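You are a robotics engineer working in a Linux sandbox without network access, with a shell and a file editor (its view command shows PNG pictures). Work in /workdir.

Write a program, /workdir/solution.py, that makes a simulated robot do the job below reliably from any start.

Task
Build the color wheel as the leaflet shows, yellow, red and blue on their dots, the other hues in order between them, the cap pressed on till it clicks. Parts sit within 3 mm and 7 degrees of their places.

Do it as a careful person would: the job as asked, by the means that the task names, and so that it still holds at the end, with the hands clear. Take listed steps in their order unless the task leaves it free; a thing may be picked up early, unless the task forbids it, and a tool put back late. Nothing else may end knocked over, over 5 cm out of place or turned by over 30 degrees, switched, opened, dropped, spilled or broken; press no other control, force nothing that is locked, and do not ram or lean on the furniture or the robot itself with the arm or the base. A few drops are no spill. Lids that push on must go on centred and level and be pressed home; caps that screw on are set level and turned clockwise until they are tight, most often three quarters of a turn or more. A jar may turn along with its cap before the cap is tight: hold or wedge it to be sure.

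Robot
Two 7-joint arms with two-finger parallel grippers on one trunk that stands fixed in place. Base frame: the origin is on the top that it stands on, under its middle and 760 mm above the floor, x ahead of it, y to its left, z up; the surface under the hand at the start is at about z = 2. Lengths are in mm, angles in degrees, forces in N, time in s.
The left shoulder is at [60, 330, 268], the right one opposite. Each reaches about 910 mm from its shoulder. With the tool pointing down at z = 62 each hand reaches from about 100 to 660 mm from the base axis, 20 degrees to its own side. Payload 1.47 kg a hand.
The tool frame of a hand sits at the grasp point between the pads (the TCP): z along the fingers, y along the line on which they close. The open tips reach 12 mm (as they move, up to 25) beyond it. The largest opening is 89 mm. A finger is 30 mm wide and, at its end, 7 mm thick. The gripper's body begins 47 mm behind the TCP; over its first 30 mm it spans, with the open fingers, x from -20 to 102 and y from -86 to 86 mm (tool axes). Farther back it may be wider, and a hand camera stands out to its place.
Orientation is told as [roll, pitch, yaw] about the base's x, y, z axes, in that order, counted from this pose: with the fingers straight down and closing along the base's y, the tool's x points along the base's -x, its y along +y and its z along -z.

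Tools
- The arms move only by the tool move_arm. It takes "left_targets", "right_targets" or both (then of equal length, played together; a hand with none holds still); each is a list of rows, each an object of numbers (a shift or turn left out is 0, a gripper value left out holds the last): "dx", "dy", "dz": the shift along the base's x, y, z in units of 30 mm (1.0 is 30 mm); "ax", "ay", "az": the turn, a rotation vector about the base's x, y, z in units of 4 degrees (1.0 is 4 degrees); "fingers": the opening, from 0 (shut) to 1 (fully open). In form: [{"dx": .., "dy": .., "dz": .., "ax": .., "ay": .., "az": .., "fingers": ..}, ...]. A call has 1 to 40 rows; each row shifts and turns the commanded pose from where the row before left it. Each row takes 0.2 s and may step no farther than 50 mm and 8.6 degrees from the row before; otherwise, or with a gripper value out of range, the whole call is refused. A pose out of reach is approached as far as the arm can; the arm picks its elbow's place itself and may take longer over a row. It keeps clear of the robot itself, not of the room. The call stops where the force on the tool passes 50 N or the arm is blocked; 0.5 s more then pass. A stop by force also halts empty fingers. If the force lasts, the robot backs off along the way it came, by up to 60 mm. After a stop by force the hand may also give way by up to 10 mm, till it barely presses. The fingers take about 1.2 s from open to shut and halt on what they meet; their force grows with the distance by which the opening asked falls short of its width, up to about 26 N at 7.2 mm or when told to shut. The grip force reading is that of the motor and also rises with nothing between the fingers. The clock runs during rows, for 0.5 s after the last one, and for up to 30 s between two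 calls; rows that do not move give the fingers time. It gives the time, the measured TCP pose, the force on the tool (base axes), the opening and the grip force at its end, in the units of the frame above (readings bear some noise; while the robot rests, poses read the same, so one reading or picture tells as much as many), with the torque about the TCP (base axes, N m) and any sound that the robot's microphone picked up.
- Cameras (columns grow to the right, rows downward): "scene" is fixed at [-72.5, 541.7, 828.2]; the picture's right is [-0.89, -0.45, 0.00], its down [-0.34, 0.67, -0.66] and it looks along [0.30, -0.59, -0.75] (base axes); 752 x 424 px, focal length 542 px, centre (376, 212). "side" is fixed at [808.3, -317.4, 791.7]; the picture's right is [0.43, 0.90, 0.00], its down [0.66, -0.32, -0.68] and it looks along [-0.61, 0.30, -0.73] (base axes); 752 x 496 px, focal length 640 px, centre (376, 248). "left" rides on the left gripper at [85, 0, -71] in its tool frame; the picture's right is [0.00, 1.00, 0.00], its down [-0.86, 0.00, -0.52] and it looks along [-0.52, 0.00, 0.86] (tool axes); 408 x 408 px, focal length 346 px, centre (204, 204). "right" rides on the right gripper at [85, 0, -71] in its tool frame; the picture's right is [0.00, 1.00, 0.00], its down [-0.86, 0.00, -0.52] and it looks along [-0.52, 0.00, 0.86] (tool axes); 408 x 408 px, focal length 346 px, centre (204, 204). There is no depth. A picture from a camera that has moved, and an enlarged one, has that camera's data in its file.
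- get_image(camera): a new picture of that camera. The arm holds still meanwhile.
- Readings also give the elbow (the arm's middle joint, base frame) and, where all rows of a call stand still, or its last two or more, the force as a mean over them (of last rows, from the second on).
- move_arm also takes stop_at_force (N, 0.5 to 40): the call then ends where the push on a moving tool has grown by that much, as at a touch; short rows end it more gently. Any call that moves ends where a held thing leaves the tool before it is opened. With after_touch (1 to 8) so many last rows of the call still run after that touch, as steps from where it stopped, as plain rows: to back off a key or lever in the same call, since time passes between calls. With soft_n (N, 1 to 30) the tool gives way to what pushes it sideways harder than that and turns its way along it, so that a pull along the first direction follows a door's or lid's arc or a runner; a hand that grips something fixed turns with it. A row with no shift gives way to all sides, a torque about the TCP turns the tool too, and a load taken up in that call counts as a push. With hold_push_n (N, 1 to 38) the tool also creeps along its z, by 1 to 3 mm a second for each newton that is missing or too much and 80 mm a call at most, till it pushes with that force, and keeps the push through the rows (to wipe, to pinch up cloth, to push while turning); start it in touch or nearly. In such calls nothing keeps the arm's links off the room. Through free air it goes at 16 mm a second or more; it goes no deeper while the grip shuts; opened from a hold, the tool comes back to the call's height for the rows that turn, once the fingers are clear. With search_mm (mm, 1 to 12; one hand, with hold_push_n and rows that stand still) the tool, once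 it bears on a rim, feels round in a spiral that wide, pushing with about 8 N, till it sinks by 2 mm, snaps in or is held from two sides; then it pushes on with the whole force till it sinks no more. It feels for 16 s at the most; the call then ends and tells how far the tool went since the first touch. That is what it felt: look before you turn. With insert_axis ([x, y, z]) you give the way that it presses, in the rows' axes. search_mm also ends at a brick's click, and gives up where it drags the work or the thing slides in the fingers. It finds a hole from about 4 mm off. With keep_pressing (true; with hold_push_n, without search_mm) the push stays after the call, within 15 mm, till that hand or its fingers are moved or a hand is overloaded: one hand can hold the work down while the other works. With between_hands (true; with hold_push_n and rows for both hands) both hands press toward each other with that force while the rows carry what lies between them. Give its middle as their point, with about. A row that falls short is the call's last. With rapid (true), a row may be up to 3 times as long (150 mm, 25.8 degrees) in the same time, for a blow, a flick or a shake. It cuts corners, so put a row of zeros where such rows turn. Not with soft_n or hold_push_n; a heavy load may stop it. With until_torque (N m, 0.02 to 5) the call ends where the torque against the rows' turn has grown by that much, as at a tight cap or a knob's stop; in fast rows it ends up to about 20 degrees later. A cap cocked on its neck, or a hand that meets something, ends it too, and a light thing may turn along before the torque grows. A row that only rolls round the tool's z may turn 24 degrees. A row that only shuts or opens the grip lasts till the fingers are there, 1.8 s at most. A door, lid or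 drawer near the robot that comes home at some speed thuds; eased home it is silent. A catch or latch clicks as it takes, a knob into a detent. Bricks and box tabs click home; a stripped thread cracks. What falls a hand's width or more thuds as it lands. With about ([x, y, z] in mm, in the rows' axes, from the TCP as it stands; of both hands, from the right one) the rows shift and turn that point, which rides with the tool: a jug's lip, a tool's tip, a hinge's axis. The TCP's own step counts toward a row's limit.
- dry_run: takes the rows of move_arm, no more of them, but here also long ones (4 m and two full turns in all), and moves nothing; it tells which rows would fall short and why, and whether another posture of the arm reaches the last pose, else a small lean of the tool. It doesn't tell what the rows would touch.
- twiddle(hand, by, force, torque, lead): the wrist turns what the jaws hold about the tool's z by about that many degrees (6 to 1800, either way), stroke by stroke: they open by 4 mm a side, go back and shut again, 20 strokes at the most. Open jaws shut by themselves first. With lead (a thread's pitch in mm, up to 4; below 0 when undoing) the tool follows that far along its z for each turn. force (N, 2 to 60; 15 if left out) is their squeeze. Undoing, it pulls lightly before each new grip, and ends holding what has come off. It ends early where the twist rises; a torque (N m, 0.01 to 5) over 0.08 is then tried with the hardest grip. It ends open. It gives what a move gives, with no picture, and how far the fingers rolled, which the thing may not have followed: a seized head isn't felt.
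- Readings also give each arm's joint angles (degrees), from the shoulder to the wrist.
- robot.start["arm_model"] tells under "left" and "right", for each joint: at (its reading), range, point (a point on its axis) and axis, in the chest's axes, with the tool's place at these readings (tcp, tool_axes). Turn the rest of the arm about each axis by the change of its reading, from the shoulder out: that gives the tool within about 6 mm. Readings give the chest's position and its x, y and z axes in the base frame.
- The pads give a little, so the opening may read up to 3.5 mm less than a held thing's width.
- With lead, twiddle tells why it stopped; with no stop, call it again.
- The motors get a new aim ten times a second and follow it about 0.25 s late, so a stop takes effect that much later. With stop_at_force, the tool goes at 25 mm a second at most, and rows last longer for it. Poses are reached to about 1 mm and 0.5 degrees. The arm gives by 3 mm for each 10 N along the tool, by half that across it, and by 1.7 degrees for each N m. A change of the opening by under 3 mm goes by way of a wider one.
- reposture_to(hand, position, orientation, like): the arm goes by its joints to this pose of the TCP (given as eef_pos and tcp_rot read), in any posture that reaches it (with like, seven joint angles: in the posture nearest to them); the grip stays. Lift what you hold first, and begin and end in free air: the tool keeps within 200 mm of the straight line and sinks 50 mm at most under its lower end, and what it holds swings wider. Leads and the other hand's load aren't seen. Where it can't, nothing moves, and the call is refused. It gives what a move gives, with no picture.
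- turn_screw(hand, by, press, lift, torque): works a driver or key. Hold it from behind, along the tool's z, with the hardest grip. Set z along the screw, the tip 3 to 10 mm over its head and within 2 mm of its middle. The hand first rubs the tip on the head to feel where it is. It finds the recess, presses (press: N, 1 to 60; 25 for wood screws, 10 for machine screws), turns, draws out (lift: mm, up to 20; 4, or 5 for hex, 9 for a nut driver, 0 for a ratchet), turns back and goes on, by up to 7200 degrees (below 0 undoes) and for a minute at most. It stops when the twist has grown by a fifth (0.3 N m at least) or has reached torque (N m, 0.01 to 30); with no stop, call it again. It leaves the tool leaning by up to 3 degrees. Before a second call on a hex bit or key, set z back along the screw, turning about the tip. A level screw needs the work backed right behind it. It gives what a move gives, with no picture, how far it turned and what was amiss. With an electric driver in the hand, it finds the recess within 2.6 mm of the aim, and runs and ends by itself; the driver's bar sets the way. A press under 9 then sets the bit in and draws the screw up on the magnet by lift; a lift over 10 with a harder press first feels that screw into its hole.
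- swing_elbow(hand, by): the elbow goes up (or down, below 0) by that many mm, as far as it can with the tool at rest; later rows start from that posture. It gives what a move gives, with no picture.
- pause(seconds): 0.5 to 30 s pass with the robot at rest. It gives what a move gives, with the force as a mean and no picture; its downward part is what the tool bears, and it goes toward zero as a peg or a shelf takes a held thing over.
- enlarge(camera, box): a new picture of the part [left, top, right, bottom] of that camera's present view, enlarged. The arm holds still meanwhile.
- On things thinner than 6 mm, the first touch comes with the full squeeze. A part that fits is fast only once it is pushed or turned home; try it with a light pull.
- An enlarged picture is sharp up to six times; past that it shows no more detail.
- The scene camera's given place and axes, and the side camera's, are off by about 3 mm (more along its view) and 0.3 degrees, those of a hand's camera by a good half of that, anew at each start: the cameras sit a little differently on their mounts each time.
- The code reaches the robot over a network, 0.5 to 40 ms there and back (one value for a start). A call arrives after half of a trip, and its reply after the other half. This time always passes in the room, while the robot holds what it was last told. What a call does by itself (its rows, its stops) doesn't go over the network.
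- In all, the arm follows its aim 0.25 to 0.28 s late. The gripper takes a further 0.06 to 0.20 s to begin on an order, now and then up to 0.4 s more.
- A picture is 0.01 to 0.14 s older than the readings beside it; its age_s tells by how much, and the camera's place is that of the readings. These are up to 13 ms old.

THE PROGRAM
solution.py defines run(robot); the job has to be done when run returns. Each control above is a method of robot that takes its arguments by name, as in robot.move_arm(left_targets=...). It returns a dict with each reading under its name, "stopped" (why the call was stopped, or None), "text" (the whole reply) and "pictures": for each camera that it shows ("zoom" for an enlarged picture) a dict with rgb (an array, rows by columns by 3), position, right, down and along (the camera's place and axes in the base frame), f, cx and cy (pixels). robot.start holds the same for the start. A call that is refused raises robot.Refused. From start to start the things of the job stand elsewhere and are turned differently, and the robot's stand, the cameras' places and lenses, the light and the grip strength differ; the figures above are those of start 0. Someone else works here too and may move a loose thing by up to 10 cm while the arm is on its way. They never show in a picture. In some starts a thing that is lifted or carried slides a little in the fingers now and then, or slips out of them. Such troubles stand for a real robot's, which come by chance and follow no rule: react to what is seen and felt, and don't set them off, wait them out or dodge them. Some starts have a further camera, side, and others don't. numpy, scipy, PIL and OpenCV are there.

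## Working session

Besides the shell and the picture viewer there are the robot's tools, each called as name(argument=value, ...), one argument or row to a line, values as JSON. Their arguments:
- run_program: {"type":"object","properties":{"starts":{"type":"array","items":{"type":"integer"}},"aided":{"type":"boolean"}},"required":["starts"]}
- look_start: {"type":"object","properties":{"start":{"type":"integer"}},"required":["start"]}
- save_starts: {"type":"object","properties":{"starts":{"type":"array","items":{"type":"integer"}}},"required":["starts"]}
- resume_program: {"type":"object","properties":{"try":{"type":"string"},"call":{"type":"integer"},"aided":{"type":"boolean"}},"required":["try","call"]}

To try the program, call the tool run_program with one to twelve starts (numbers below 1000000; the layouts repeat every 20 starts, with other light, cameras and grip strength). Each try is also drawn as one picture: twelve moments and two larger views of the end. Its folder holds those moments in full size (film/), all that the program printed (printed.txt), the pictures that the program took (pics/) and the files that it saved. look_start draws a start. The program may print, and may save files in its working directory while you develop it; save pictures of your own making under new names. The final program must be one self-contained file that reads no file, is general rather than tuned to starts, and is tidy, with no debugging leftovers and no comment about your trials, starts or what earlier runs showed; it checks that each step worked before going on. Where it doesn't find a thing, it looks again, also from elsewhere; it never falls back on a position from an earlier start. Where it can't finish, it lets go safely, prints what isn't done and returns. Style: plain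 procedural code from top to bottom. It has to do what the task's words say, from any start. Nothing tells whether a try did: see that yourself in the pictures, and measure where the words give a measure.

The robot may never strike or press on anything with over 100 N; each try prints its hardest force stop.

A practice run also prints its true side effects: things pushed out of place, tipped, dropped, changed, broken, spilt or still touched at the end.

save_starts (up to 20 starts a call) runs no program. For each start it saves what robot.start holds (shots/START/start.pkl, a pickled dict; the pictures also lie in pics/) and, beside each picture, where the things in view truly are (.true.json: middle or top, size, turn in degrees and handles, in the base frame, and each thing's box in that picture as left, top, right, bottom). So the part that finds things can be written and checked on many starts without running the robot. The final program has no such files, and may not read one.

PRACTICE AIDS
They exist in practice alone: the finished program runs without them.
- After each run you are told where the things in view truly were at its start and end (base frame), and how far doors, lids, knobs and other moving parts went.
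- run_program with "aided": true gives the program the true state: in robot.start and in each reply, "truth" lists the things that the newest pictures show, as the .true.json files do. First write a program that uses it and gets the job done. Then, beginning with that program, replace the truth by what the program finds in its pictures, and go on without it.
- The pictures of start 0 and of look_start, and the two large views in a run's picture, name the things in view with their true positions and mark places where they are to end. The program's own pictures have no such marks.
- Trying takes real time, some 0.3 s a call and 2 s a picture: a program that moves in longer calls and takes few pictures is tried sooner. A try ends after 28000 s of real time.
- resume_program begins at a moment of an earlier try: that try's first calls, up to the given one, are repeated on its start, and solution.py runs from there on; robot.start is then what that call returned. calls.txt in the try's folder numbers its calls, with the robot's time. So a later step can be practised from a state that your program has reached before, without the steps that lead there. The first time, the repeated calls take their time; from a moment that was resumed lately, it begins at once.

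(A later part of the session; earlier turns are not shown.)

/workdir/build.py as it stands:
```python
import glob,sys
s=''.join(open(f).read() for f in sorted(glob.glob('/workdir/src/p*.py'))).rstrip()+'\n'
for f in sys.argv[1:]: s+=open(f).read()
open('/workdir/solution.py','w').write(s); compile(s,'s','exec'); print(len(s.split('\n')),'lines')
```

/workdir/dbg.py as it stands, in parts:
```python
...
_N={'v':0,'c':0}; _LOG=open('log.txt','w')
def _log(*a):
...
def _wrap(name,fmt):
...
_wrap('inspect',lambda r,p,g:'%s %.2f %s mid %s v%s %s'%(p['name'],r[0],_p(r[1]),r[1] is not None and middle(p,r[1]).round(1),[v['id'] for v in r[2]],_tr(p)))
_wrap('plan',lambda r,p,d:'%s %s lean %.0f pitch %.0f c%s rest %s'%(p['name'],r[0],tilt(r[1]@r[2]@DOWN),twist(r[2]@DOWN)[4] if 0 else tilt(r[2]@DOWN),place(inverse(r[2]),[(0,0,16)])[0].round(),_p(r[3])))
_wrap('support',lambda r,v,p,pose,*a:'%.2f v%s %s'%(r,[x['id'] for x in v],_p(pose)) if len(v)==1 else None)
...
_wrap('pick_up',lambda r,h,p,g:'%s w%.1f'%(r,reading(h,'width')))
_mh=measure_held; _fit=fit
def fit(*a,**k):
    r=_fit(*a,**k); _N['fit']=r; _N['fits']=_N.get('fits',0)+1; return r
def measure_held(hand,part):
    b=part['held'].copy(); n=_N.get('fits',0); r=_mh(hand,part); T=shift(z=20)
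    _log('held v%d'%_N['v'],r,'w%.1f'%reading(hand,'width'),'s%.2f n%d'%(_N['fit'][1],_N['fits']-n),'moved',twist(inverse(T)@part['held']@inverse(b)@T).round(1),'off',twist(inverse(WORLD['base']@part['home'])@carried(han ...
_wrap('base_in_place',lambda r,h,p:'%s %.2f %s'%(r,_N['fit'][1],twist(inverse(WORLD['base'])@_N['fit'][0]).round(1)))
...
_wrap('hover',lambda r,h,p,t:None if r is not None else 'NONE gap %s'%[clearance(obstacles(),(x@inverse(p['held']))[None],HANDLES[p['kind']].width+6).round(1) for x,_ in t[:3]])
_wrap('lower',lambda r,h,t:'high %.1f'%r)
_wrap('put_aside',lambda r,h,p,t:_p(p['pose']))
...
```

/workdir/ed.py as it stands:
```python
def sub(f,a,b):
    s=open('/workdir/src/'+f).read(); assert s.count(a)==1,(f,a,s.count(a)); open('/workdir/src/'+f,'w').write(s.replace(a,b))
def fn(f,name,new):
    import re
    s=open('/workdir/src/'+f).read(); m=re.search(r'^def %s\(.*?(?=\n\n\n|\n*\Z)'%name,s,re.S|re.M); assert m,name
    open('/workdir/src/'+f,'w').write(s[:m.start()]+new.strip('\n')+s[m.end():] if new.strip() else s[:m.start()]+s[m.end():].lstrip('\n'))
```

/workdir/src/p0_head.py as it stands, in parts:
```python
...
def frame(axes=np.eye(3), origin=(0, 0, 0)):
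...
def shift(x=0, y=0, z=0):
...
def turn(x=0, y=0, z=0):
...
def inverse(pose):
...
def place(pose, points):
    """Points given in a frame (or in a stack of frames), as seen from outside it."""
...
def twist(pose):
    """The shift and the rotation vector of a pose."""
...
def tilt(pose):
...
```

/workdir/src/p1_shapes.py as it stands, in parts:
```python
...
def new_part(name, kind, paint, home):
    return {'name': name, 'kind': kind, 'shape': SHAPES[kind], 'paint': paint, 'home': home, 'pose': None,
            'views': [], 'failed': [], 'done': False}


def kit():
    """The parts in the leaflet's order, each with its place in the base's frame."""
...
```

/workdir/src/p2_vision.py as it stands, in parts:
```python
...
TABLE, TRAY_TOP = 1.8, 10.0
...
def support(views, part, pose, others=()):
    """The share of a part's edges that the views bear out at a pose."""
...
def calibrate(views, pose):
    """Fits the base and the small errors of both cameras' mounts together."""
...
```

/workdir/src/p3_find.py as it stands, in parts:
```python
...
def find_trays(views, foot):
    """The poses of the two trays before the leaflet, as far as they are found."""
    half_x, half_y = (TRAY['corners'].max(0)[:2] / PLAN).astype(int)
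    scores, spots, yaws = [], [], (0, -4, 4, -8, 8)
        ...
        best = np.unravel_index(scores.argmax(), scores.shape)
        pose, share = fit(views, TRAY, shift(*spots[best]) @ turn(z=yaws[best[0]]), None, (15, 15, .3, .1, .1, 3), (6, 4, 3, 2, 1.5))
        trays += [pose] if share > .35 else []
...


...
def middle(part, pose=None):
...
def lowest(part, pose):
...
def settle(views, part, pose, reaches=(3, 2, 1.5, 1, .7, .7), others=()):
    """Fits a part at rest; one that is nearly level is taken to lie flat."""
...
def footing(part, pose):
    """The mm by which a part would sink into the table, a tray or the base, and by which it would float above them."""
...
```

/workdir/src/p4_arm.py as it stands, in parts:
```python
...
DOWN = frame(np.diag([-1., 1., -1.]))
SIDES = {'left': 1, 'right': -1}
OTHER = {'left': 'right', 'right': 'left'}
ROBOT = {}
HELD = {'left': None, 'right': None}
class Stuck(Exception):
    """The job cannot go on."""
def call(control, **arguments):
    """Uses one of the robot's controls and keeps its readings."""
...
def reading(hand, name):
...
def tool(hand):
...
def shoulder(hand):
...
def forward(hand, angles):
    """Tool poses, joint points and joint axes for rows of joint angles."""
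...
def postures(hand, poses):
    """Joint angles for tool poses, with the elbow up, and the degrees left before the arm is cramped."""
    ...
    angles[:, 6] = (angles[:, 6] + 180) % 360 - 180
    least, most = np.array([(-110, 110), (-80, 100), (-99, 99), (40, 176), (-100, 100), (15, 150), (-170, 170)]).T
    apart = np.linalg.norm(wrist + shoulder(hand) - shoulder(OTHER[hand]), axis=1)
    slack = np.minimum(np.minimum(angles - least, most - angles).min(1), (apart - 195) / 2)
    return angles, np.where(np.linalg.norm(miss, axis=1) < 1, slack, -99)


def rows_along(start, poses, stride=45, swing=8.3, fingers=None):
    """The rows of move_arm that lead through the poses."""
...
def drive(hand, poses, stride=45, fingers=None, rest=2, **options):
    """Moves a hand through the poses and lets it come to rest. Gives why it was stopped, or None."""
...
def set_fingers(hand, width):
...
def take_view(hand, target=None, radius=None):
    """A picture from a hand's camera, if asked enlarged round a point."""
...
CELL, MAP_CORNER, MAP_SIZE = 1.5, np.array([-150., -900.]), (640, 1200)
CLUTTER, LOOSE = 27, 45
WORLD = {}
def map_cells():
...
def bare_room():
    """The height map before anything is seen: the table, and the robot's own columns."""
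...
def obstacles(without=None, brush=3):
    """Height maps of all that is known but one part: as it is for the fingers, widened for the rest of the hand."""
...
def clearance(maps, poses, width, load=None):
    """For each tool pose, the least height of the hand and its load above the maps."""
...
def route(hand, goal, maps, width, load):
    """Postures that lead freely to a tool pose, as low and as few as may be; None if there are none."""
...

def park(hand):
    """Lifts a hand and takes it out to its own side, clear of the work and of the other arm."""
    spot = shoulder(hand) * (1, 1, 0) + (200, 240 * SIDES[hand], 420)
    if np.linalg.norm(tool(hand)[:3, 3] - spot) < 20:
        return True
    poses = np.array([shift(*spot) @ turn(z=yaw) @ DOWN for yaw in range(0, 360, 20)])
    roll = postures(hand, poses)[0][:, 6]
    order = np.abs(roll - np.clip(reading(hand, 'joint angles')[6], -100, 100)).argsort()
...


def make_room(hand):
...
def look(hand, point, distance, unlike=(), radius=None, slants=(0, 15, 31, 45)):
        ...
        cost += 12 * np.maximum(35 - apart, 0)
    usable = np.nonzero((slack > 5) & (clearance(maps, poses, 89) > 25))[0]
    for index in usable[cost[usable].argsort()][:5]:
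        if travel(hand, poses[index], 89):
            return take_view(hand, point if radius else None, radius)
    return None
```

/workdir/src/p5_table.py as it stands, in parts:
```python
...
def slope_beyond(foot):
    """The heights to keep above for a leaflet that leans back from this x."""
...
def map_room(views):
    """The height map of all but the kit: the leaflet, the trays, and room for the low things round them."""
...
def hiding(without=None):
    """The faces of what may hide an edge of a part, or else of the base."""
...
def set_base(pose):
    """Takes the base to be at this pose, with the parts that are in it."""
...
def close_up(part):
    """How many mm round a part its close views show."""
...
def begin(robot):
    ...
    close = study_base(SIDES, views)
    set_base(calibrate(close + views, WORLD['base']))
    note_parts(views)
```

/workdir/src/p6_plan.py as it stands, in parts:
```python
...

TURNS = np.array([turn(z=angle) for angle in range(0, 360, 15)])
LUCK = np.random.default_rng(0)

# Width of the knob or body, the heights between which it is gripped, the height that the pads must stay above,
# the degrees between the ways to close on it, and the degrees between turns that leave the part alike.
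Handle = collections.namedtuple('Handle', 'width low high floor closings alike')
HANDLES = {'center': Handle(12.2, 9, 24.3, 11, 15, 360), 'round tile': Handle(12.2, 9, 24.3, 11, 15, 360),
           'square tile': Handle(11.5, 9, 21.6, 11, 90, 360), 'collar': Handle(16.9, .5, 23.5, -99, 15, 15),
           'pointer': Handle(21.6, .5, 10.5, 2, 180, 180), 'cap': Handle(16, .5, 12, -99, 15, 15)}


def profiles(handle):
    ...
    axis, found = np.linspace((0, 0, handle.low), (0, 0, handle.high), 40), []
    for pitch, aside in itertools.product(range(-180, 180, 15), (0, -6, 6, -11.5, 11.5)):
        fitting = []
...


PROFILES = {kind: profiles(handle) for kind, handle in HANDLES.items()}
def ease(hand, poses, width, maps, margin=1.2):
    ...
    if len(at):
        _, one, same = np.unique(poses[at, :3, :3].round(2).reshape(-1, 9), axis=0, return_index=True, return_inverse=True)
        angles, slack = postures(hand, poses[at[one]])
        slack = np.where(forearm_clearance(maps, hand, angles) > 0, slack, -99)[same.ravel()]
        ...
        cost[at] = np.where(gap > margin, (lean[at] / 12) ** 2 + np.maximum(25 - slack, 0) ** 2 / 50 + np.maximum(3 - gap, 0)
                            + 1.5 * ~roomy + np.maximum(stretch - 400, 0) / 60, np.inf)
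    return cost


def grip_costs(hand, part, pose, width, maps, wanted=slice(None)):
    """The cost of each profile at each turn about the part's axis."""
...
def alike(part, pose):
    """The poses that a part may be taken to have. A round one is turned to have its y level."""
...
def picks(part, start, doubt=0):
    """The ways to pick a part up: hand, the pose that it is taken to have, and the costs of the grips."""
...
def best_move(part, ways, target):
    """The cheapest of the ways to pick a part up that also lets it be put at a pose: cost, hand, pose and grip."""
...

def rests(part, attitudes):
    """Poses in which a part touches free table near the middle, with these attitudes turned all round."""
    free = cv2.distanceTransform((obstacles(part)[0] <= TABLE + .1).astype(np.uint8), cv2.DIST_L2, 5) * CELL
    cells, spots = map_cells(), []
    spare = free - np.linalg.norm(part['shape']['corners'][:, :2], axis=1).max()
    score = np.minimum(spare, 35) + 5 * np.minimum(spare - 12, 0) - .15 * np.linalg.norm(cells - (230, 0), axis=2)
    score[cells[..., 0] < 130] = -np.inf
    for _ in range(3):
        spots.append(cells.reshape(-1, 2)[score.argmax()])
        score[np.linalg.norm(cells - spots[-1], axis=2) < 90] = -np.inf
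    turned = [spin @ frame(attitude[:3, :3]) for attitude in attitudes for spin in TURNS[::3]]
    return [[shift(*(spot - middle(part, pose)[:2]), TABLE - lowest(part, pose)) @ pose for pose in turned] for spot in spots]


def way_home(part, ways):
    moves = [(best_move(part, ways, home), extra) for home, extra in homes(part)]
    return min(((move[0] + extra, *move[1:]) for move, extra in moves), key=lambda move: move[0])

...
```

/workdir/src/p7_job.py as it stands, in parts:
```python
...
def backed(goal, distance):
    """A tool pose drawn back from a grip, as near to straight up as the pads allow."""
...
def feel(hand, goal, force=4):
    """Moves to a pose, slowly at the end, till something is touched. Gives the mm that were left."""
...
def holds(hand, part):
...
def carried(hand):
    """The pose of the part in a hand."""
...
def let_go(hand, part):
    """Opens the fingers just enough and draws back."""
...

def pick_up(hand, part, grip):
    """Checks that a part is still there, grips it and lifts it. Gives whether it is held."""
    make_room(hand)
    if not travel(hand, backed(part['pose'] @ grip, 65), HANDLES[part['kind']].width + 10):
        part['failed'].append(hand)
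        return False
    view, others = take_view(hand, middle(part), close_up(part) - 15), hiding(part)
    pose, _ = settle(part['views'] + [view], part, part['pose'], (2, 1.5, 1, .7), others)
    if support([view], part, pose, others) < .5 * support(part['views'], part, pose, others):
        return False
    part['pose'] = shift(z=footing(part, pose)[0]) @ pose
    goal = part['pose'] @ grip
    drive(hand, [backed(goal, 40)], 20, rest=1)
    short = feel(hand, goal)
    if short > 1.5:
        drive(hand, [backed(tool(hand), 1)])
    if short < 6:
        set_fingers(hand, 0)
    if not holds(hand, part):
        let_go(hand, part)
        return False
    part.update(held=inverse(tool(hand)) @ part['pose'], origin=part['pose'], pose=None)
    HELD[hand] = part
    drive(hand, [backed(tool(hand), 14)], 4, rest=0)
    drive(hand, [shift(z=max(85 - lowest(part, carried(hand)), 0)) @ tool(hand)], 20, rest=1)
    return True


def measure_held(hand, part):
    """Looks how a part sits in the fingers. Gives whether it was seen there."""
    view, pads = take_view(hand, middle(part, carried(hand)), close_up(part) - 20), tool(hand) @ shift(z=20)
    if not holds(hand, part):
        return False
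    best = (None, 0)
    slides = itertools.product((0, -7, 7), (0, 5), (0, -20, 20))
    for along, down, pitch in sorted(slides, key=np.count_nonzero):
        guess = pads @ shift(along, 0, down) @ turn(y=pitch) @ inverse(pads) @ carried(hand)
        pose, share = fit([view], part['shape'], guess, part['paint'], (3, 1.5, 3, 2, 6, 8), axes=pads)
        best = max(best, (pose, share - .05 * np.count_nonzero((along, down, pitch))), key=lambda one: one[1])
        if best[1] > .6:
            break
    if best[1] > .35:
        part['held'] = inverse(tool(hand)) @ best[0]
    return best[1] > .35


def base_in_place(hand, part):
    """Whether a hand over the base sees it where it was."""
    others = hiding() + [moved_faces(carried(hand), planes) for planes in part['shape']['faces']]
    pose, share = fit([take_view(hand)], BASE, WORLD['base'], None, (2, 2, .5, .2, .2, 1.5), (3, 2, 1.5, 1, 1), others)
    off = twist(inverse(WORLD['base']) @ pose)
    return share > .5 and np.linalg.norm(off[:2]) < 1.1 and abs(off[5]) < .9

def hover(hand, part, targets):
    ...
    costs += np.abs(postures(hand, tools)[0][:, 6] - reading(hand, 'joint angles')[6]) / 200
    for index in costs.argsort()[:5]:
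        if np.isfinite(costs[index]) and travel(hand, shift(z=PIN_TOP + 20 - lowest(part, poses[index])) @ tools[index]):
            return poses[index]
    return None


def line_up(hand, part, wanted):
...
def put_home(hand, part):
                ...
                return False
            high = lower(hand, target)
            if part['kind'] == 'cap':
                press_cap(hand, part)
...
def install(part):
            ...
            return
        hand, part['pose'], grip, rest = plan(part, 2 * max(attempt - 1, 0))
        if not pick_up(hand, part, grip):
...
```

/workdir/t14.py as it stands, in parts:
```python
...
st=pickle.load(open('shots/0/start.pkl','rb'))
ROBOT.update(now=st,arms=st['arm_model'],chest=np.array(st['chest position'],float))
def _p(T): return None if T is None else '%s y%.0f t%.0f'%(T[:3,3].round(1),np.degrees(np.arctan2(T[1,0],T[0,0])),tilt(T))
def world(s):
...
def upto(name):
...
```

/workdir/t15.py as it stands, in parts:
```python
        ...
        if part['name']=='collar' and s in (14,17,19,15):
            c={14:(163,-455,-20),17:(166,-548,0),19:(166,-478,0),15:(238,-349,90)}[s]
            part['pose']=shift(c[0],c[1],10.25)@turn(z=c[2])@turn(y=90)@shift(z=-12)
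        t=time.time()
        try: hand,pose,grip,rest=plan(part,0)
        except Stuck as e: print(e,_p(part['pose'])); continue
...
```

```bash
cd /workdir && python - <<'E'
from ed import *
sub('p4_arm.py',"""    apart = np.linalg.norm(wrist + shoulder(hand) - shoulder(OTHER[hand]), axis=1)
    slack = np.minimum(np.minimum(angles - least, most - angles).min(1), (apart - 195) / 2)
""","""    body = place(poses, [(0, 0, -245), (0, 0, -100), (90, 0, -80)])[..., :2]
    apart = np.linalg.norm(body - shoulder(OTHER[hand])[:2], axis=2) - (200, 195, 140)
    slack = np.c_[angles - least, most - angles, apart / 2].min(1)
""")
fn('p4_arm.py','travel','''
def follow(hand, goal):
    """Takes a hand, with what it holds, to a pose by a free way. Gives whether it got there."""
    part, maps = HELD[hand], [np.maximum(heights, LOOSE) for heights in obstacles()]
    way = route(hand, goal, maps, float(reading(hand, 'width')), part and place(part['held'], part['shape']['corners']))
    if way is None:
        return False
    for angles, pose in zip(way, [*forward(hand, np.array(way))[0][:-1], goal]):
        orientation = Rotation.from_matrix((pose @ DOWN)[:3, :3]).as_euler('xyz', degrees=True)
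        try:
            if call('reposture_to', hand=hand, position=pose[:3, 3].tolist(), orientation=orientation.tolist(),
                    like=angles.tolist())['stopped']:
                return False
        except ROBOT['link'].Refused:
            return False
    drive(hand, [], rest=1)
    off = twist(inverse(goal) @ tool(hand))
    return np.linalg.norm(off[:3]) < 6 and np.linalg.norm(off[3:]) < 3


def upright(hand, spot, roll):
    """The pose at a spot in which the hand points down with about this angle of its last joint."""
    poses = shift(*spot) @ TURNS @ DOWN
    return poses[np.abs(postures(hand, poses)[0][:, 6] - np.clip(roll, -140, 140)).argmin()]


def travel(hand, goal, fingers=None):
    """Takes a hand to a pose, if need be by way of a roomy spot to turn in. Gives whether it got there."""
    if fingers and not HELD[hand] and abs(fingers - reading(hand, 'width')) > 2:
        set_fingers(hand, fingers)
    if follow(hand, goal):
        return True
    rolls = reading(hand, 'joint angles')[6], postures(hand, goal[None])[0][0, 6]
    return all(follow(hand, pose) for pose in [upright(hand, (240, 70 * SIDES[hand], 230), roll) for roll in rolls] + [goal])
''')
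fn('p4_arm.py','park','''
def park(hand):
    """Lifts a hand and takes it out to its own side, clear of the work and of the other arm."""
    spot = shoulder(hand) * (1, 1, 0) + (180, 290 * SIDES[hand], 400)
    rolls = np.clip(reading(hand, 'joint angles')[6], -100, 100), 0
    return np.linalg.norm(tool(hand)[:3, 3] - spot) < 20 or any(travel(hand, upright(hand, spot, roll)) for roll in rolls)
''')
sub('p4_arm.py','''    usable = np.nonzero((slack > 5) & (clearance(maps, poses, 89) > 25))[0]
    for index in usable[cost[usable].argsort()][:5]:
        if travel(hand, poses[index], 89):
            return take_view(hand, point if radius else None, radius)
''','''    cost[(slack < 5) | (clearance(maps, poses, 89) < 25)] = np.inf
    for _ in range(3):
        index = cost.argmin()
        if np.isfinite(cost[index]) and travel(hand, poses[index], 89):
            return take_view(hand, point if radius else None, radius)
        cost[poses[:, :3, 0] @ poses[index, :3, 0] > .6] = np.inf
''')
sub('p6_plan.py',"TURNS = np.array([turn(z=angle) for angle in range(0, 360, 15)])\n","")
sub('p4_arm.py',"SIDES = {","TURNS = np.array([turn(z=angle) for angle in range(0, 360, 15)])\nSIDES = {")
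sub('p6_plan.py',"""        _, one, same = np.unique(poses[at, :3, :3].round(2).reshape(-1, 9), axis=0, return_index=True, return_inverse=True)
""","""        coarse = np.c_[poses[at, :3, :3].reshape(-1, 9) * 50, (poses[at, :2, 3] - poses[at[0], :2, 3]) / 70].round()
        _, one, same = np.unique(coarse, axis=0, return_index=True, return_inverse=True)
""")
sub('p3_find.py',"(15, 15, .3, .1, .1, 3)","(15, 15, .01, .001, .001, 3)")
sub('p5_table.py','''    set_base(calibrate(close + views, WORLD['base']))
''','''    set_base(calibrate(close + views, WORLD['base']))
    map_room(views)
''')
fn('p6_plan.py','rests','''
def rests(part, attitudes):
    """For some free spots on the table or the tile tray, poses in which a part touches them, turned all round."""
    heights, cells, scores = obstacles(part)[0], map_cells(), []
    size = np.linalg.norm(part['shape']['corners'][:, :2], axis=1).max()
    for flat in (heights < TABLE + .1, (np.abs(heights - TRAY_TOP) < .5) & (cells[..., 1] > WORLD['base'][1, 3])):
        spare = cv2.distanceTransform(flat.astype(np.uint8), cv2.DIST_L2, 5) * CELL - size
        scores.append(np.minimum(spare, 40) + 5 * np.minimum(spare - 12, 0) - np.linalg.norm((cells - (250, 0)) * (.25, .06), axis=2))
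    score = np.where(cells[..., 0] > 130, np.max(scores, 0), -np.inf)
    turned = [spin @ frame(attitude[:3, :3]) for attitude in attitudes for spin in TURNS[::3]]
    found = []
    for _ in range(4):
        spot, level = cells.reshape(-1, 2)[score.argmax()], heights.ravel()[score.argmax()]
        found.append([shift(*(spot - middle(part, pose)[:2]), level - lowest(part, pose)) @ pose for pose in turned])
        score[np.linalg.norm(cells - spot, axis=2) < 90] = -np.inf
    return found
''')
E
rm -f v/w*.pkl; cat > t28.py <<'E'
from t14 import *
from t14 import _p
for s in map(int,sys.argv[1:]):
    world(s); part=upto('collar'); print('==',s,'trays',[_p(t) for t in WORLD['trays']])
    c={14:(156,-455,17),17:(160,-548,-15),19:(158,-476,8),15:(241,-349.5,90)}[s]
    part['pose']=shift(c[0],c[1],10.3)@turn(z=c[2])@turn(y=90)@shift(z=-12)
    ways=picks(part,part['pose']); print('direct %.0f'%way_home(part,ways)[0],[(h,round(float(k.min()))) if np.isfinite(k.min()) else h for h,_,k in ways])
    for poses in rests(part,[np.eye(4),turn(y=22),part['pose']]):
        print(middle(part,poses[0]).round(),np.array([best_move(part,ways,r)[0] for r in poses]).round())
        print('        ',np.array([way_home(part,picks(part,r))[0] for r in poses[:1]+poses[16:20]]).round())
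E
(OMP_NUM_THREADS=1 python t28.py 14 15 > v/o1 & OMP_NUM_THREADS=1 python t28.py 17 19 > v/o2; wait; cat v/o1 v/o2 | grep -v "^{" | cut -c1-170)
```

```text
== 14 trays ['[ 267.1 -373.2   10. ] y0 t0', '[267.1 193.1  10. ] y-0 t0']
direct inf ['left', 'left', 'right', 'right']
[250. 128.  21.] [inf inf inf inf inf inf inf inf inf inf inf inf inf inf inf inf inf inf inf inf inf inf inf inf]
         [ 7. inf 44. inf inf]
[ 250. -196.   13.] [inf inf inf inf inf inf inf inf inf inf inf inf inf inf inf inf inf inf inf inf inf inf inf inf]
         [10. inf inf 47. inf]
[250. 218.  21.] [inf inf inf inf inf inf inf inf inf inf inf inf inf inf inf inf inf inf inf inf inf inf inf inf]
         [10. inf 47. inf 43.]
[321.  33.  13.] [inf inf inf inf inf inf inf inf inf inf inf inf inf inf inf inf inf inf inf inf inf inf inf inf]
         [ 7. inf inf 43. inf]
== 15 trays ['[ 266.7 -222.9   10. ] y0 t0', '[267.  343.2  10. ] y0 t0']
direct inf ['left', 'left', 'right', 'right']
[237. -69.  13.] [inf inf inf inf inf inf inf inf inf inf inf inf inf inf inf inf inf inf inf inf inf inf inf inf]
         [ 8. inf inf inf inf]
[250. 278.  21.] [inf inf inf inf inf inf inf inf inf inf inf inf inf inf inf inf inf inf inf inf inf inf inf inf]
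         [13. 49. inf inf inf]
[198. 182.  13.] [inf inf inf inf inf inf inf inf inf inf inf inf inf inf inf inf inf inf inf inf inf inf inf inf]
         [11. inf inf inf 49.]
[250. 368.  21.] [inf inf inf inf inf inf inf inf inf inf inf inf inf inf inf inf inf inf inf inf inf inf inf inf]
         [14. 48. inf inf inf]
== 17 trays ['[ 266.8 -473.1   10. ] y-0 t0', '[266.9  93.1  10. ] y0 t0']
direct inf ['left', 'left', ('right', 9), ('right', 9)]
[250.  27.  21.] [inf inf inf inf inf inf inf inf inf inf inf inf inf inf inf inf 11. 11. 11. 11. 11. 11. 11. 11.]
         [ 9. inf 50. inf inf]
[250. 117.  21.] [inf inf inf inf inf inf inf inf inf inf inf inf inf inf inf inf 12. 12. 12. 16. 12. 12. 12. 16.]
         [10. 43. 46. inf 45.]
[236. -63.  13.] [inf inf inf inf inf inf inf inf inf inf inf inf inf inf inf inf 12. 11. 11. 11. 12. 11. 11. 11.]
         [ 9. inf inf inf 46.]
[ 194. -312.   13.] [inf inf inf inf inf inf inf inf inf inf inf inf inf inf inf inf 29. inf inf inf 29. inf inf inf]
         [23. inf inf inf inf]
== 19 trays ['[ 269.5 -369.1   10. ] y-0 t0', '[267.2 192.9  10. ] y-0 t0']
direct inf ['left', 'left', ('right', 16), ('right', 16)]
[250. 128.  21.] [inf inf inf inf inf inf inf inf inf inf inf inf inf inf inf inf 25. 26. inf 25. 25. 26. inf 25.]
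         [ 8. 45. 45. inf 42.]
[250. 218.  21.] [inf inf inf inf inf inf inf inf inf inf inf inf inf inf inf inf 26. inf inf 26. 26. 36. inf 26.]
         [10. 45. 47. 45. 43.]
[ 284. -206.   13.] [inf inf inf inf inf inf inf inf inf inf inf inf inf inf inf inf inf 26. 25. 25. inf 26. 25. 25.]
         [ 8. inf inf 46. inf]
[ 188. -207.   13.] [inf inf inf inf inf inf inf inf inf inf inf inf inf inf inf inf 29. inf 29. inf 29. inf 29. inf]
         [17. 50. inf inf inf]
```

```bash
cd /workdir && cat > t29.py <<'E'
from t14 import *
from t14 import _p
np.set_printoptions(precision=1)
for s in map(int,sys.argv[1:]):
    world(s); part=upto('collar'); print('==',s)
    c={14:(156,-455,17),17:(160,-548,-15),19:(158,-476,8),15:(241,-349.5,90),0:0}[s]
    part['pose']=shift(c[0],c[1],10.3)@turn(z=c[2])@turn(y=90)@shift(z=-12); maps=obstacles(part); M=shift(c[0],c[1],10.3)@turn(z=c[2])
    for flip in (0,180):
      for lean in (-45,-30,-15,0,15,30,45):
        row=''
        for roll in (-15,-7.5,0,7.5,15):
            P=np.array([M@turn(x=roll)@turn(y=lean)@turn(z=flip)@DOWN@shift(-a,0,d-25) for a in np.arange(-20,21,2) for d in np.arange(-6,9,1)])
            ax=place(inverse(P),place(M,np.linspace((-11.5,0,0),(11.5,0,0),40))); contact=((np.abs(ax[...,0])<14)&(ax[...,2]<24)).mean(1)*23
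            g=clearance(maps,P,16.9+7); ok=g>1.2; q,sl=postures('right',P[150:151])
            row+='  c%2.0f s%3.0f'%(contact[ok].max() if ok.any() else 0,sl[0])
        print(flip,'%3d'%lean,row)
E
OMP_NUM_THREADS=1 python t29.py 14 15 | grep -v "^{"
```

```text
== 14
0 -45   c 0 s -8  c 0 s -4  c 0 s -1  c 0 s  3  c 0 s  7
0 -30   c 0 s-99  c 7 s-18  c 9 s-11  c 3 s -5  c 0 s  1
0 -15   c 0 s-99  c 0 s-99  c19 s-18  c12 s -9  c 0 s -2
0   0   c 0 s-99  c23 s-99  c23 s-15  c23 s -8  c23 s -1
0  15   c 4 s-17  c14 s-12  c22 s -7  c14 s -1  c 4 s  4
0  30   c 2 s -8  c 7 s  0  c13 s  4  c 7 s  8  c 0 s 12
0  45   c 2 s -1  c 6 s -8  c10 s  1  c 2 s 11  c 0 s 20
180 -45   c 0 s -8  c 6 s -4  c10 s -1  c 2 s  3  c 0 s  7
180 -30   c 0 s-99  c 7 s-18  c13 s-11  c 7 s -5  c 0 s  1
180 -15   c 0 s-99  c 0 s-99  c19 s-18  c12 s -9  c 0 s -2
180   0   c 0 s-99  c23 s-99  c23 s-15  c23 s -8  c23 s -1
180  15   c 4 s-17  c14 s-12  c22 s -7  c14 s -1  c 4 s  4
180  30   c 2 s -2  c 7 s  1  c13 s  4  c 7 s  8  c 0 s 12
180  45   c 0 s 12  c 0 s 13  c 0 s 15  c 0 s 18  c 0 s 21
== 15
0 -45   c 0 s  9  c 0 s 11  c 0 s 14  c 0 s 17  c 0 s 21
0 -30   c 0 s -4  c 3 s -1  c 9 s  3  c 3 s  8  c 0 s 13
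0 -15   c 0 s-18  c 7 s-12  c19 s -5  c 7 s  1  c 0 s  7
0   0   c 0 s-99  c21 s-19  c21 s-10  c21 s -3  c21 s  4
0  15   c 4 s-99  c14 s-16  c22 s -8  c14 s -1  c 4 s  5
0  30   c 2 s-10  c 7 s -6  c13 s -1  c 7 s  4  c 2 s 10
0  45   c 2 s -5  c 6 s -4  c10 s  6  c 6 s 12  c 2 s 16
180 -45   c 0 s -4  c 2 s -6  c10 s  5  c 2 s 14  c 0 s 21
180 -30   c 0 s -5  c 7 s -1  c13 s  3  c 7 s  8  c 0 s 13
180 -15   c 0 s-19  c 7 s-12  c19 s -5  c 7 s  1  c 0 s  7
180   0   c 0 s-99  c21 s-19  c21 s-10  c21 s -3  c21 s  4
180  15   c 4 s-99  c14 s-16  c22 s -8  c14 s -1  c 4 s  5
180  30   c 2 s-10  c 7 s -6  c13 s -1  c 7 s  4  c 2 s 10
180  45   c 0 s  3  c 0 s  5  c 0 s  8  c 0 s 12  c 0 s 16
```

```bash
cd /workdir && cat > x3.py <<'E'
def run(robot):
    ROBOT.update(link=robot, now=robot.start, arms=robot.start['arm_model'], chest=np.array(robot.start['chest position'], float))
    WORLD.update(base=None, parts=kit(), room=np.maximum(bare_room(), slope_beyond(350)))
    hand='right'; _log(ROBOT['arms'][hand]['range']); make_room(hand)
    for yaw in (0,60,-90,120):
        F=shift(*shoulder(hand)[:2])@turn(z=-50)
        P0=F@shift(260,0,110)@turn(z=yaw+180)@DOWN; _log('yaw',yaw,travel(hand,P0,89),reading(hand,'joint angles'))
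        for lean in (0,15,30):
            for r in range(220,90,-10):
                P=F@shift(r,0,33)@turn(y=lean)@turn(z=yaw+180)@DOWN
                txt=robot.dry_run(**{hand+'_targets':rows_along(tool(hand),[shift(z=60)@P,P],1500,170)})['text']
                if 'every row' not in txt:
                    _log('  lean',lean,'r',r,postures(hand,P[None])[0][0].round(),txt[:330].replace('\n',' ')); break
E
python build.py dbg.py x3.py
```

```text
1483 lines
```

run_program(
  starts=[15],
  aided=true,
)

```text
start 15: the program ran to its end; ended at 23 s after 124 calls; force stops 0; side effects: none; picture: runs/018_start15/film.png
truly, at the start (base frame, mm): color wheel base middle [267.0, 60.0, 35.0], turned -90.0 degrees; yellow tile middle [267.0, 315.0, 23.0], turned -90.0 degrees; amber tile middle [339.0, 251.0, 21.0], turned 119.0 degrees; orange tile middle [209.0, 370.0, 23.0], turned 90.0 degrees; vermilion tile middle [325.0, 425.0, 21.0], turned -80.0 degrees; red tile middle [183.0, 219.0, 19.0], turned -53.0 degrees; magenta tile middle [325.0, 370.0, 21.0], turned -105.0 degrees; violet tile middle [189.0, 438.0, 23.0], turned -42.0 degrees; indigo tile middle [267.0, 370.0, 21.0], turned -98.0 degrees; blue tile middle [325.0, 315.0, 23.0], turned 80.0 degrees; teal tile middle [209.0, 315.0, 21.0], turned -80.0 degrees; green tile middle [267.0, 260.0, 23.0], turned 90.0 degrees; lime tile middle [259.0, 461.0, 19.0], turned 39.0 degrees; yellow center piece middle [265.0, -163.0, 23.0], turned -90.0 degrees; red center piece middle [303.0, -80.0, 15.0], turned 17.0 degrees; blue center piece middle [207.0, -163.0, 23.0], turned -90.0 degrees
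truly, at the end (base frame, mm): color wheel base middle [267.0, 60.0, 35.0], turned -90.0 degrees; yellow tile middle [267.0, 315.0, 23.0], turned -90.0 degrees; amber tile middle [339.0, 251.0, 21.0], turned 119.0 degrees; orange tile middle [209.0, 370.0, 23.0], turned 90.0 degrees; vermilion tile middle [325.0, 425.0, 21.0], turned -80.0 degrees; red tile middle [183.0, 219.0, 19.0], turned -53.0 degrees; magenta tile middle [325.0, 370.0, 21.0], turned -105.0 degrees; violet tile middle [189.0, 438.0, 23.0], turned -42.0 degrees; indigo tile middle [267.0, 370.0, 21.0], turned -98.0 degrees; blue tile middle [325.0, 315.0, 23.0], turned 80.0 degrees; teal tile middle [209.0, 315.0, 21.0], turned -80.0 degrees; green tile middle [267.0, 260.0, 23.0], turned 90.0 degrees; lime tile middle [259.0, 461.0, 19.0], turned 39.0 degrees; yellow center piece middle [265.0, -163.0, 23.0], turned -90.0 degrees; red center piece middle [303.0, -80.0, 15.0], turned 17.0 degrees; blue center piece middle [207.0, -163.0, 23.0], turned -90.0 degrees
```

```bash
cd /workdir && cut -c1-330 runs/018_start15/log.txt | head -24
```

```text
[0 0] [[-175.0, 175.0], [-116.0, 118.0], [-175.0, 175.0], [-3.0, 181.0], [-175.0, 175.0], [-95.0, 178.0], [-175.0, 175.0]]
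[6 9] yaw 0 True [-49.8 -32.7  -0.3 167.6  -0.2  44.9   0.1]
[6 9]   lean 0 r 170 [-50. -44.   0. 189.   0.  35.   0.] right hand would fall short: row 2 (row 2: joint 2, 4 at its end (1 is at the shoulder); short by 7.0 mm and 0.0 degrees; another posture of the arm reaches the last pose)
[6 9]   lean 15 r 100 [-50. -52.   0. 189.   0.  58.   0.] right hand would fall short: row 2 (row 2: the arm would meet the robot's body; short by 43.0 mm and 0.0 degrees; no clear posture reaches the last pose from here; it does with the tool turned by [2.0, 15.0, 3.0] degrees about the base axes)
[8 12] yaw 60 True [-48.2 -32.6  -2.2 167.5  -1.4  45.1 -59.1]
[8 12]   lean 0 r 170 [-50. -44.   0. 189.   0.  35. -60.] right hand would fall short: row 2 (row 2: joint 2, 4 at its end (1 is at the shoulder); short by 8.0 mm and 0.0 degrees; another posture of the arm reaches the last pose)
[8 12]   lean 15 r 130 [-50. -37.   0. 183.   0.  48. -60.] right hand would fall short: row 2 (row 2: the arm would meet the robot's body; short by 54.0 mm and 0.0 degrees; no clear posture reaches the last pose from here; it does with the tool turned by [15.0, 3.0, -2.0] degrees about the base axes)
[8 12]   lean 30 r 130 [-50. -15.   0. 170.   0.  54. -60.] right hand would fall short: row 2 (row 2: the arm would meet the robot's body; short by 36.0 mm and 0.0 degrees; another posture of the arm reaches the last pose)
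[10 17] yaw -90 True [-50.  -32.6  -0.1 167.5   0.   45.1  89.9]
[10 17]   lean 0 r 170 [-50. -44.   0. 189.   0.  35.  90.] right hand would fall short: row 2 (row 2: joint 2, 4 at its end (1 is at the shoulder); short by 13.0 mm and 0.0 degrees; another posture of the arm reaches the last pose)
[10 17]   lean 15 r 130 [-50. -37.   0. 183.  -0.  48.  90.] right hand would fall short: row 1, 2 (row 1: the arm would meet the robot's body; short by 4.0 mm and 0.0 degrees; no clear posture reaches the last pose from here; it does with the tool turned by [3.0, 29.0, 5.0] degrees about the base axes)
[10 17]   lean 30 r 130 [-50. -15.   0. 170.  -0.  54.  90.] right hand would fall short: row 2 (row 2: the arm would meet the robot's body; short by 34.0 mm and 0.0 degrees; no clear posture reaches the last pose from here; it does with the tool turned by [2.0, 14.0, 5.0] degrees about the base axes)
[12 23] yaw 120 True [ -47.1  -32.6   -3.3  167.4   -2.5   45.2 -117.8]
[12 23]   lean 0 r 170 [ -50.  -45.    0.  189.    0.   35. -120.] right hand would fall short: row 2 (row 2: joint 2, 4 at its end (1 is at the shoulder); short by 14.0 mm and 0.0 degrees; another posture of the arm reaches the last pose)
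[12 23]   lean 15 r 120 [ -50.  -41.    0.  185.    0.   51. -120.] right hand would fall short: row 2 (row 2: the arm would meet the robot's body; short by 58.0 mm and 0.0 degrees; no clear posture reaches the last pose from here; it does with the tool turned by [10.0, 28.0, 4.0] degrees about the base axes)
[12 23]   lean 30 r 120 [ -50.  -17.    0.  172.    0.   55. -120.] right hand would fall short: row 2 (row 2: the arm would meet the robot's body; short by 56.0 mm and 0.0 degrees; no clear posture reaches the last pose from here; it does with the tool turned by [6.0, 13.0, 4.0] degrees about the base axes)
```

```bash
cd /workdir && python - <<'E'
from ed import *
sub('p4_arm.py',"(40, 176)","(40, 180)")
sub('p1_shapes.py',"""'pose': None,
            'views': [], 'failed': [], 'done': False}""","""'pose': None,
            'views': [], 'done': False}""")
sub('p5_table.py',"WORLD.update(base=None, parts=kit(),","WORLD.update(base=None, parts=kit(), failed=[],")
sub('p6_plan.py',"LUCK = np.random.default_rng(0)\n\n","")
sub('p6_plan.py',"""np.maximum(stretch - 400, 0) / 60, np.inf)
""","""np.maximum(stretch - 400, 0) / 60, np.inf)
    for failed in (pose for other, pose in WORLD['failed'] if other == hand):
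        near = np.linalg.norm(poses[:, :3, 3] - failed[:3, 3], axis=1) < 40
        cost += near * (3 + 12 * ((poses[:, :3, :3] * failed[:3, :3]).sum((1, 2)) > 2.8))
""")
fn('p6_plan.py','picks','''
def picks(part, start):
    """The ways to pick a part up: hand, the pose that it is taken to have, and the costs of the grips."""
    handle, maps, poses = HANDLES[part['kind']], obstacles(part), alike(part, start)
    if handle.alike == 15 and tilt(start) > 45:
        poses += [pose @ turn(z=7.5) for pose in poses]
    return [(hand, pose, grip_costs(hand, part, pose, handle.opening, maps) + PROFILES[part['kind']][1][:, None])
            for hand, pose in itertools.product(SIDES, poses)]
''')
sub('p6_plan.py',"""# Width of the knob or body, the heights between which it is gripped, the height that the pads must stay above,
# the degrees between the ways to close on it, and the degrees between turns that leave the part alike.
Handle = collections.namedtuple('Handle', 'width low high floor closings alike')
HANDLES = {'center': Handle(12.2, 9, 24.3, 11, 15, 360), 'round tile': Handle(12.2, 9, 24.3, 11, 15, 360),
           'square tile': Handle(11.5, 9, 21.6, 11, 90, 360), 'collar': Handle(16.9, .5, 23.5, -99, 15, 15),
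           'pointer': Handle(21.6, .5, 10.5, 2, 180, 180), 'cap': Handle(16, .5, 12, -99, 15, 15)}
""","""# Width of the knob or body, the opening to go round it, the heights between which it is gripped, the height that the
# pads must stay above, the degrees between the ways to close on it and between turns that leave the part alike.
Handle = collections.namedtuple('Handle', 'width opening low high floor closings alike')
HANDLES = {'center': Handle(12.2, 22, 9, 24.3, 11, 15, 360), 'round tile': Handle(12.2, 22, 9, 24.3, 11, 15, 360),
           'square tile': Handle(11.5, 21, 9, 21.6, 11, 90, 360), 'collar': Handle(16.9, 24, .5, 23.5, -99, 15, 15),
           'pointer': Handle(21.6, 31, .5, 10.5, 2, 180, 180), 'cap': Handle(16, 24, .5, 12, -99, 15, 15)}
""")
sub('p6_plan.py',"(0, -6, 6, -11.5, 11.5)","(0, -6, 6, -11.5, 11.5) + (-16, 16) * (handle.floor < 0)")
fn('p6_plan.py','plan','''
def plan(part):
    """A hand, the part's pose and a grip that take it home; or else, with a pose to rest it in, nearer to that."""
    ways = picks(part, part['pose'])
    cost, *move = way_home(part, ways)
    if cost < (55 if tilt(part['pose']) > 55 else 35):
        return *move, None
    attitudes = [np.eye(4), part['pose']] + [turn(y=90)] * (part['kind'] == 'cap')
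    for poses in rests(part, attitudes):
        for first, rest in sorted(((best_move(part, ways, rest), rest) for rest in poses), key=lambda pair: pair[0][0]):
            settled = rest if tilt(rest) > 45 else shift(*rest[:2, 3], lowest(part, rest)) @ turn(z=twist(rest)[5])
            if first[0] < cost and way_home(part, picks(part, settled))[0] < min(50, cost - 12):
                return *first[1:], rest
    if np.isinf(cost):
        raise Stuck(f"no grip was found for the {part['name']}")
    return *move, None
''')
fn('p7_job.py','pick_up','''
def pick_up(hand, part, grip):
    """Checks that a part is still there, grips it and lifts it. Gives whether it is held."""
    make_room(hand)
    if not travel(hand, backed(part['pose'] @ grip, 65), HANDLES[part['kind']].opening):
        WORLD['failed'].append((hand, part['pose'] @ grip))
        return False
    view, others = take_view(hand, middle(part), close_up(part) - 15), hiding(part)
    pose, _ = settle(part['views'] + [view], part, part['pose'], (2, 1.5, 1, .7), others)
    if support([view], part, pose, others) < .5 * support(part['views'], part, pose, others):
        WORLD['failed'].append((hand, part['pose'] @ grip))
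        return False
    part['pose'] = shift(z=footing(part, pose)[0]) @ pose
    goal = part['pose'] @ grip
    drive(hand, [backed(goal, 40)], 20, rest=1)
    short = feel(hand, goal)
    if short > 1.5:
        drive(hand, [backed(tool(hand), 1)])
    if short < 6:
        set_fingers(hand, 0)
    if short >= 6 or not holds(hand, part):
        WORLD['failed'].append((hand, goal))
        let_go(hand, part)
        return False
    part.update(held=inverse(tool(hand)) @ part['pose'], origin=part['pose'], pose=None)
    HELD[hand] = part
    drive(hand, [backed(tool(hand), 14)], 4, rest=0)
    drive(hand, [shift(z=max(85 - lowest(part, carried(hand)), 0)) @ tool(hand)], 20, rest=1)
    return True
''')
fn('p7_job.py','measure_held','''
def measure_held(hand, part):
    """Looks how a part sits in the fingers. Gives whether it was seen there.

    One view tells little about the distance of a small part, so any slide of it is taken to be downward."""
    view = take_view(hand, middle(part, carried(hand)), close_up(part) - 20)
    if not holds(hand, part):
        return False
    closing, up = tool(hand)[:3, 1], backed(tool(hand), 1)[:3, 3] - tool(hand)[:3, 3]
    pads = frame(np.array([np.cross(closing, up), closing, up]).T, place(tool(hand), [(0, 0, 20)])[0])
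    pose, best = fit([view], part['shape'], carried(hand), part['paint'], (.1, 1, .3, 1, .2, 3), (2, 1.5, 1, .7, .7), axes=pads)
    play = (2 if part['home'][:2, 3].any() else .25, 1.5, 3, 2, 6, 8)
    for along, down, pitch in sorted(itertools.product((0, -7, 7), (0, 5), (0, -20, 20)), key=np.count_nonzero):
        guess = pads @ shift(along, 0, -down) @ turn(y=pitch) @ inverse(pads) @ carried(hand)
        slid, share = fit([view], part['shape'], guess, part['paint'], play, axes=pads)
        share -= .06 + .04 * np.count_nonzero((along, down, pitch))
        if share > best:
            pose, best = slid, share
        if best > .55:
            break
    if best > .3:
        part['held'] = inverse(tool(hand)) @ pose
    return best > .3
''')
sub('p7_job.py','''            return poses[index]
    return None
''','''            return poses[index]
        WORLD['failed'].append((hand, tools[index]))
    return None
''')
sub('p7_job.py',"""    for index in costs.argsort()[:5]:
        if np.isfinite(costs[index]) and travel(""","""    for index in costs.argsort()[:min(5, np.isfinite(costs).sum())]:
        if travel(""")
fn('p7_job.py','lower','''
def lower(hand, target, force=4):
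    """Lowers a held part by touch. Gives the mm that it stays above the target."""
    feel(hand, shift(z=target[2, 3] - 1.5 - carried(hand)[2, 3]) @ tool(hand), force)
    return carried(hand)[2, 3] - target[2, 3]


def search(hand, target, force):
    call('move_arm', **{hand + '_targets': [{'dx': 0.}] * 5}, hold_push_n=force, search_mm=4, insert_axis=[0, 0, -1])
    return carried(hand)[2, 3] - target[2, 3]
''')
sub('p7_job.py',"""            high = lower(hand, target)
""","""            high = lower(hand, target, 9 if on_pin else 4)
            if on_pin and part['kind'] != 'cap' and high > entry - 12:
                high = search(hand, target, 8)
""")
sub('p7_job.py',"plan(part, 2 * max(attempt - 1, 0))","plan(part)")
s=open('dbg.py').read()
s=s.replace("_wrap('plan',lambda r,p,d:","_wrap('plan',lambda r,p:").replace("_wrap('lower',lambda r,h,t:'high %.1f'%r)","_wrap('lower',lambda r,h,*t:'high %.1f F%s'%(r,reading(h,'contact_force')))\n_wrap('search',lambda r,h,*t:'high %.1f %s'%(r,ROBOT['now']['text'][:400].replace('\\n','|')))")
s=s.replace("r=_fit(*a,**k); _N['fit']=r;","r=_fit(*a,**k); _N['fit']=r; _N['sh']=_N.get('sh',[])[-30:]+[r[1]];").replace("'s%.2f n%d'%(_N['fit'][1],_N['fits']-n)","'s%s n%d'%(np.round(100*np.array(_N['sh'][n-_N['fits']:][:2])).astype(int),_N['fits']-n)")
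open('dbg.py','w').write(s)
for f in ('t14.py',):
    s=open(f).read().replace("ROBOT.update(now=st,","WORLD['failed']=[]; ROBOT.update(now=st,"); open(f,'w').write(s)
s=open('t15.py').read().replace('plan(part,0)','plan(part)').replace("{14:(163,-455,-20),17:(166,-548,0),19:(166,-478,0),15:(238,-349,90)}","{14:(156,-455,17),17:(160,-548,-15),19:(158,-476,8),15:(241,-349.5,90)}"); open('t15.py','w').write(s)
E
(OMP_NUM_THREADS=1 python t15.py 14 15 > v/o1 & OMP_NUM_THREADS=1 python t15.py 17 19 > v/o2; wait; cat v/o1 v/o2 | grep -v "^{" | cut -c1-170)
```

```text
== 14
  blue center piece [ 172.7 -304.3   11.2] y-127 t19 right lean 41 pitch 60 [-0.6 -0.1 -0.8] [ 143.6 -200.6   11.2] y-127 t19 3.1s
  violet tile [167.7 280.7   8.4] y-166 t28 left lean 34 pitch 60 [-0.5  0.1 -0.8] [ 304.4 -190.     8.4] y-121 t28 3.2s
  lime tile [267.2 310.5   9.8] y-156 t28 left lean 28 pitch 0 [-0.  -0.5 -0.9] None 0.2s
  collar [ 144.5 -458.5   10.2] y17 t90 right lean 30 pitch 60 [-0.5 -0.1 -0.9] [240.1 133.   18.5] y-28 t90 7.2s
     then right lean 45 pitch 45 None
== 15
  red tile [183.5 224.6  10.1] y30 t28 left lean 23 pitch 15 [-0.1  0.4 -0.9] None 0.5s
  orange tile [209.  370.6  10.6] y180 t0 left lean 30 pitch 30 [-0.3 -0.4 -0.9] None 0.4s
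  lime tile [258.7 457.6  11.8] y135 t26 left lean 26 pitch 0 [ 0.  -0.4 -0.9] None 0.3s
  teal tile [208.6 315.6  10. ] y10 t0 left lean 30 pitch 30 [-0.5 -0.1 -0.9] None 0.2s
  collar [ 241.  -361.5   10.2] y90 t90 right lean 30 pitch 60 [ 0.   0.5 -0.9] [228.7 -60.7  10.2] y-45 t90 8.2s
     then left lean 45 pitch 45 None
== 17
  violet tile [166.9 180.6   8.4] y165 t28 left lean 22 pitch 30 [ 0.2  0.3 -0.9] None 0.5s
  amber tile [359.2 -29.7   8.5] y-17 t23 right lean 37 pitch 60 [ 0.6 -0.2 -0.8] [254.7  42.2  15.6] y163 t23 2.6s
  collar [ 148.4 -544.9   10.2] y-15 t90 right lean 45 pitch 45 [ 0.7 -0.2 -0.7] None 2.0s
== 19
  blue center piece [ 209.7 -308.5   10. ] y-0 t0 right lean 30 pitch 30 [-0.4 -0.2 -0.9] None 0.5s
  violet tile [206.  292.9  10.6] y116 t0 left lean 30 pitch 30 [-0.4 -0.2 -0.9] None 0.3s
  orange tile [169.7 210.7   8.9] y-26 t24 left lean 25 pitch 45 [-0.3  0.3 -0.9] [ 311.1 -204.6    8.9] y-71 t24 3.8s
  collar [ 146.1 -477.7   10.2] y8 t90 right lean 17 pitch 105 [-0.3  0.1 -1. ] [257.6 136.9  18.4] y-127 t90 8.3s
     then left lean 45 pitch 45 None
```

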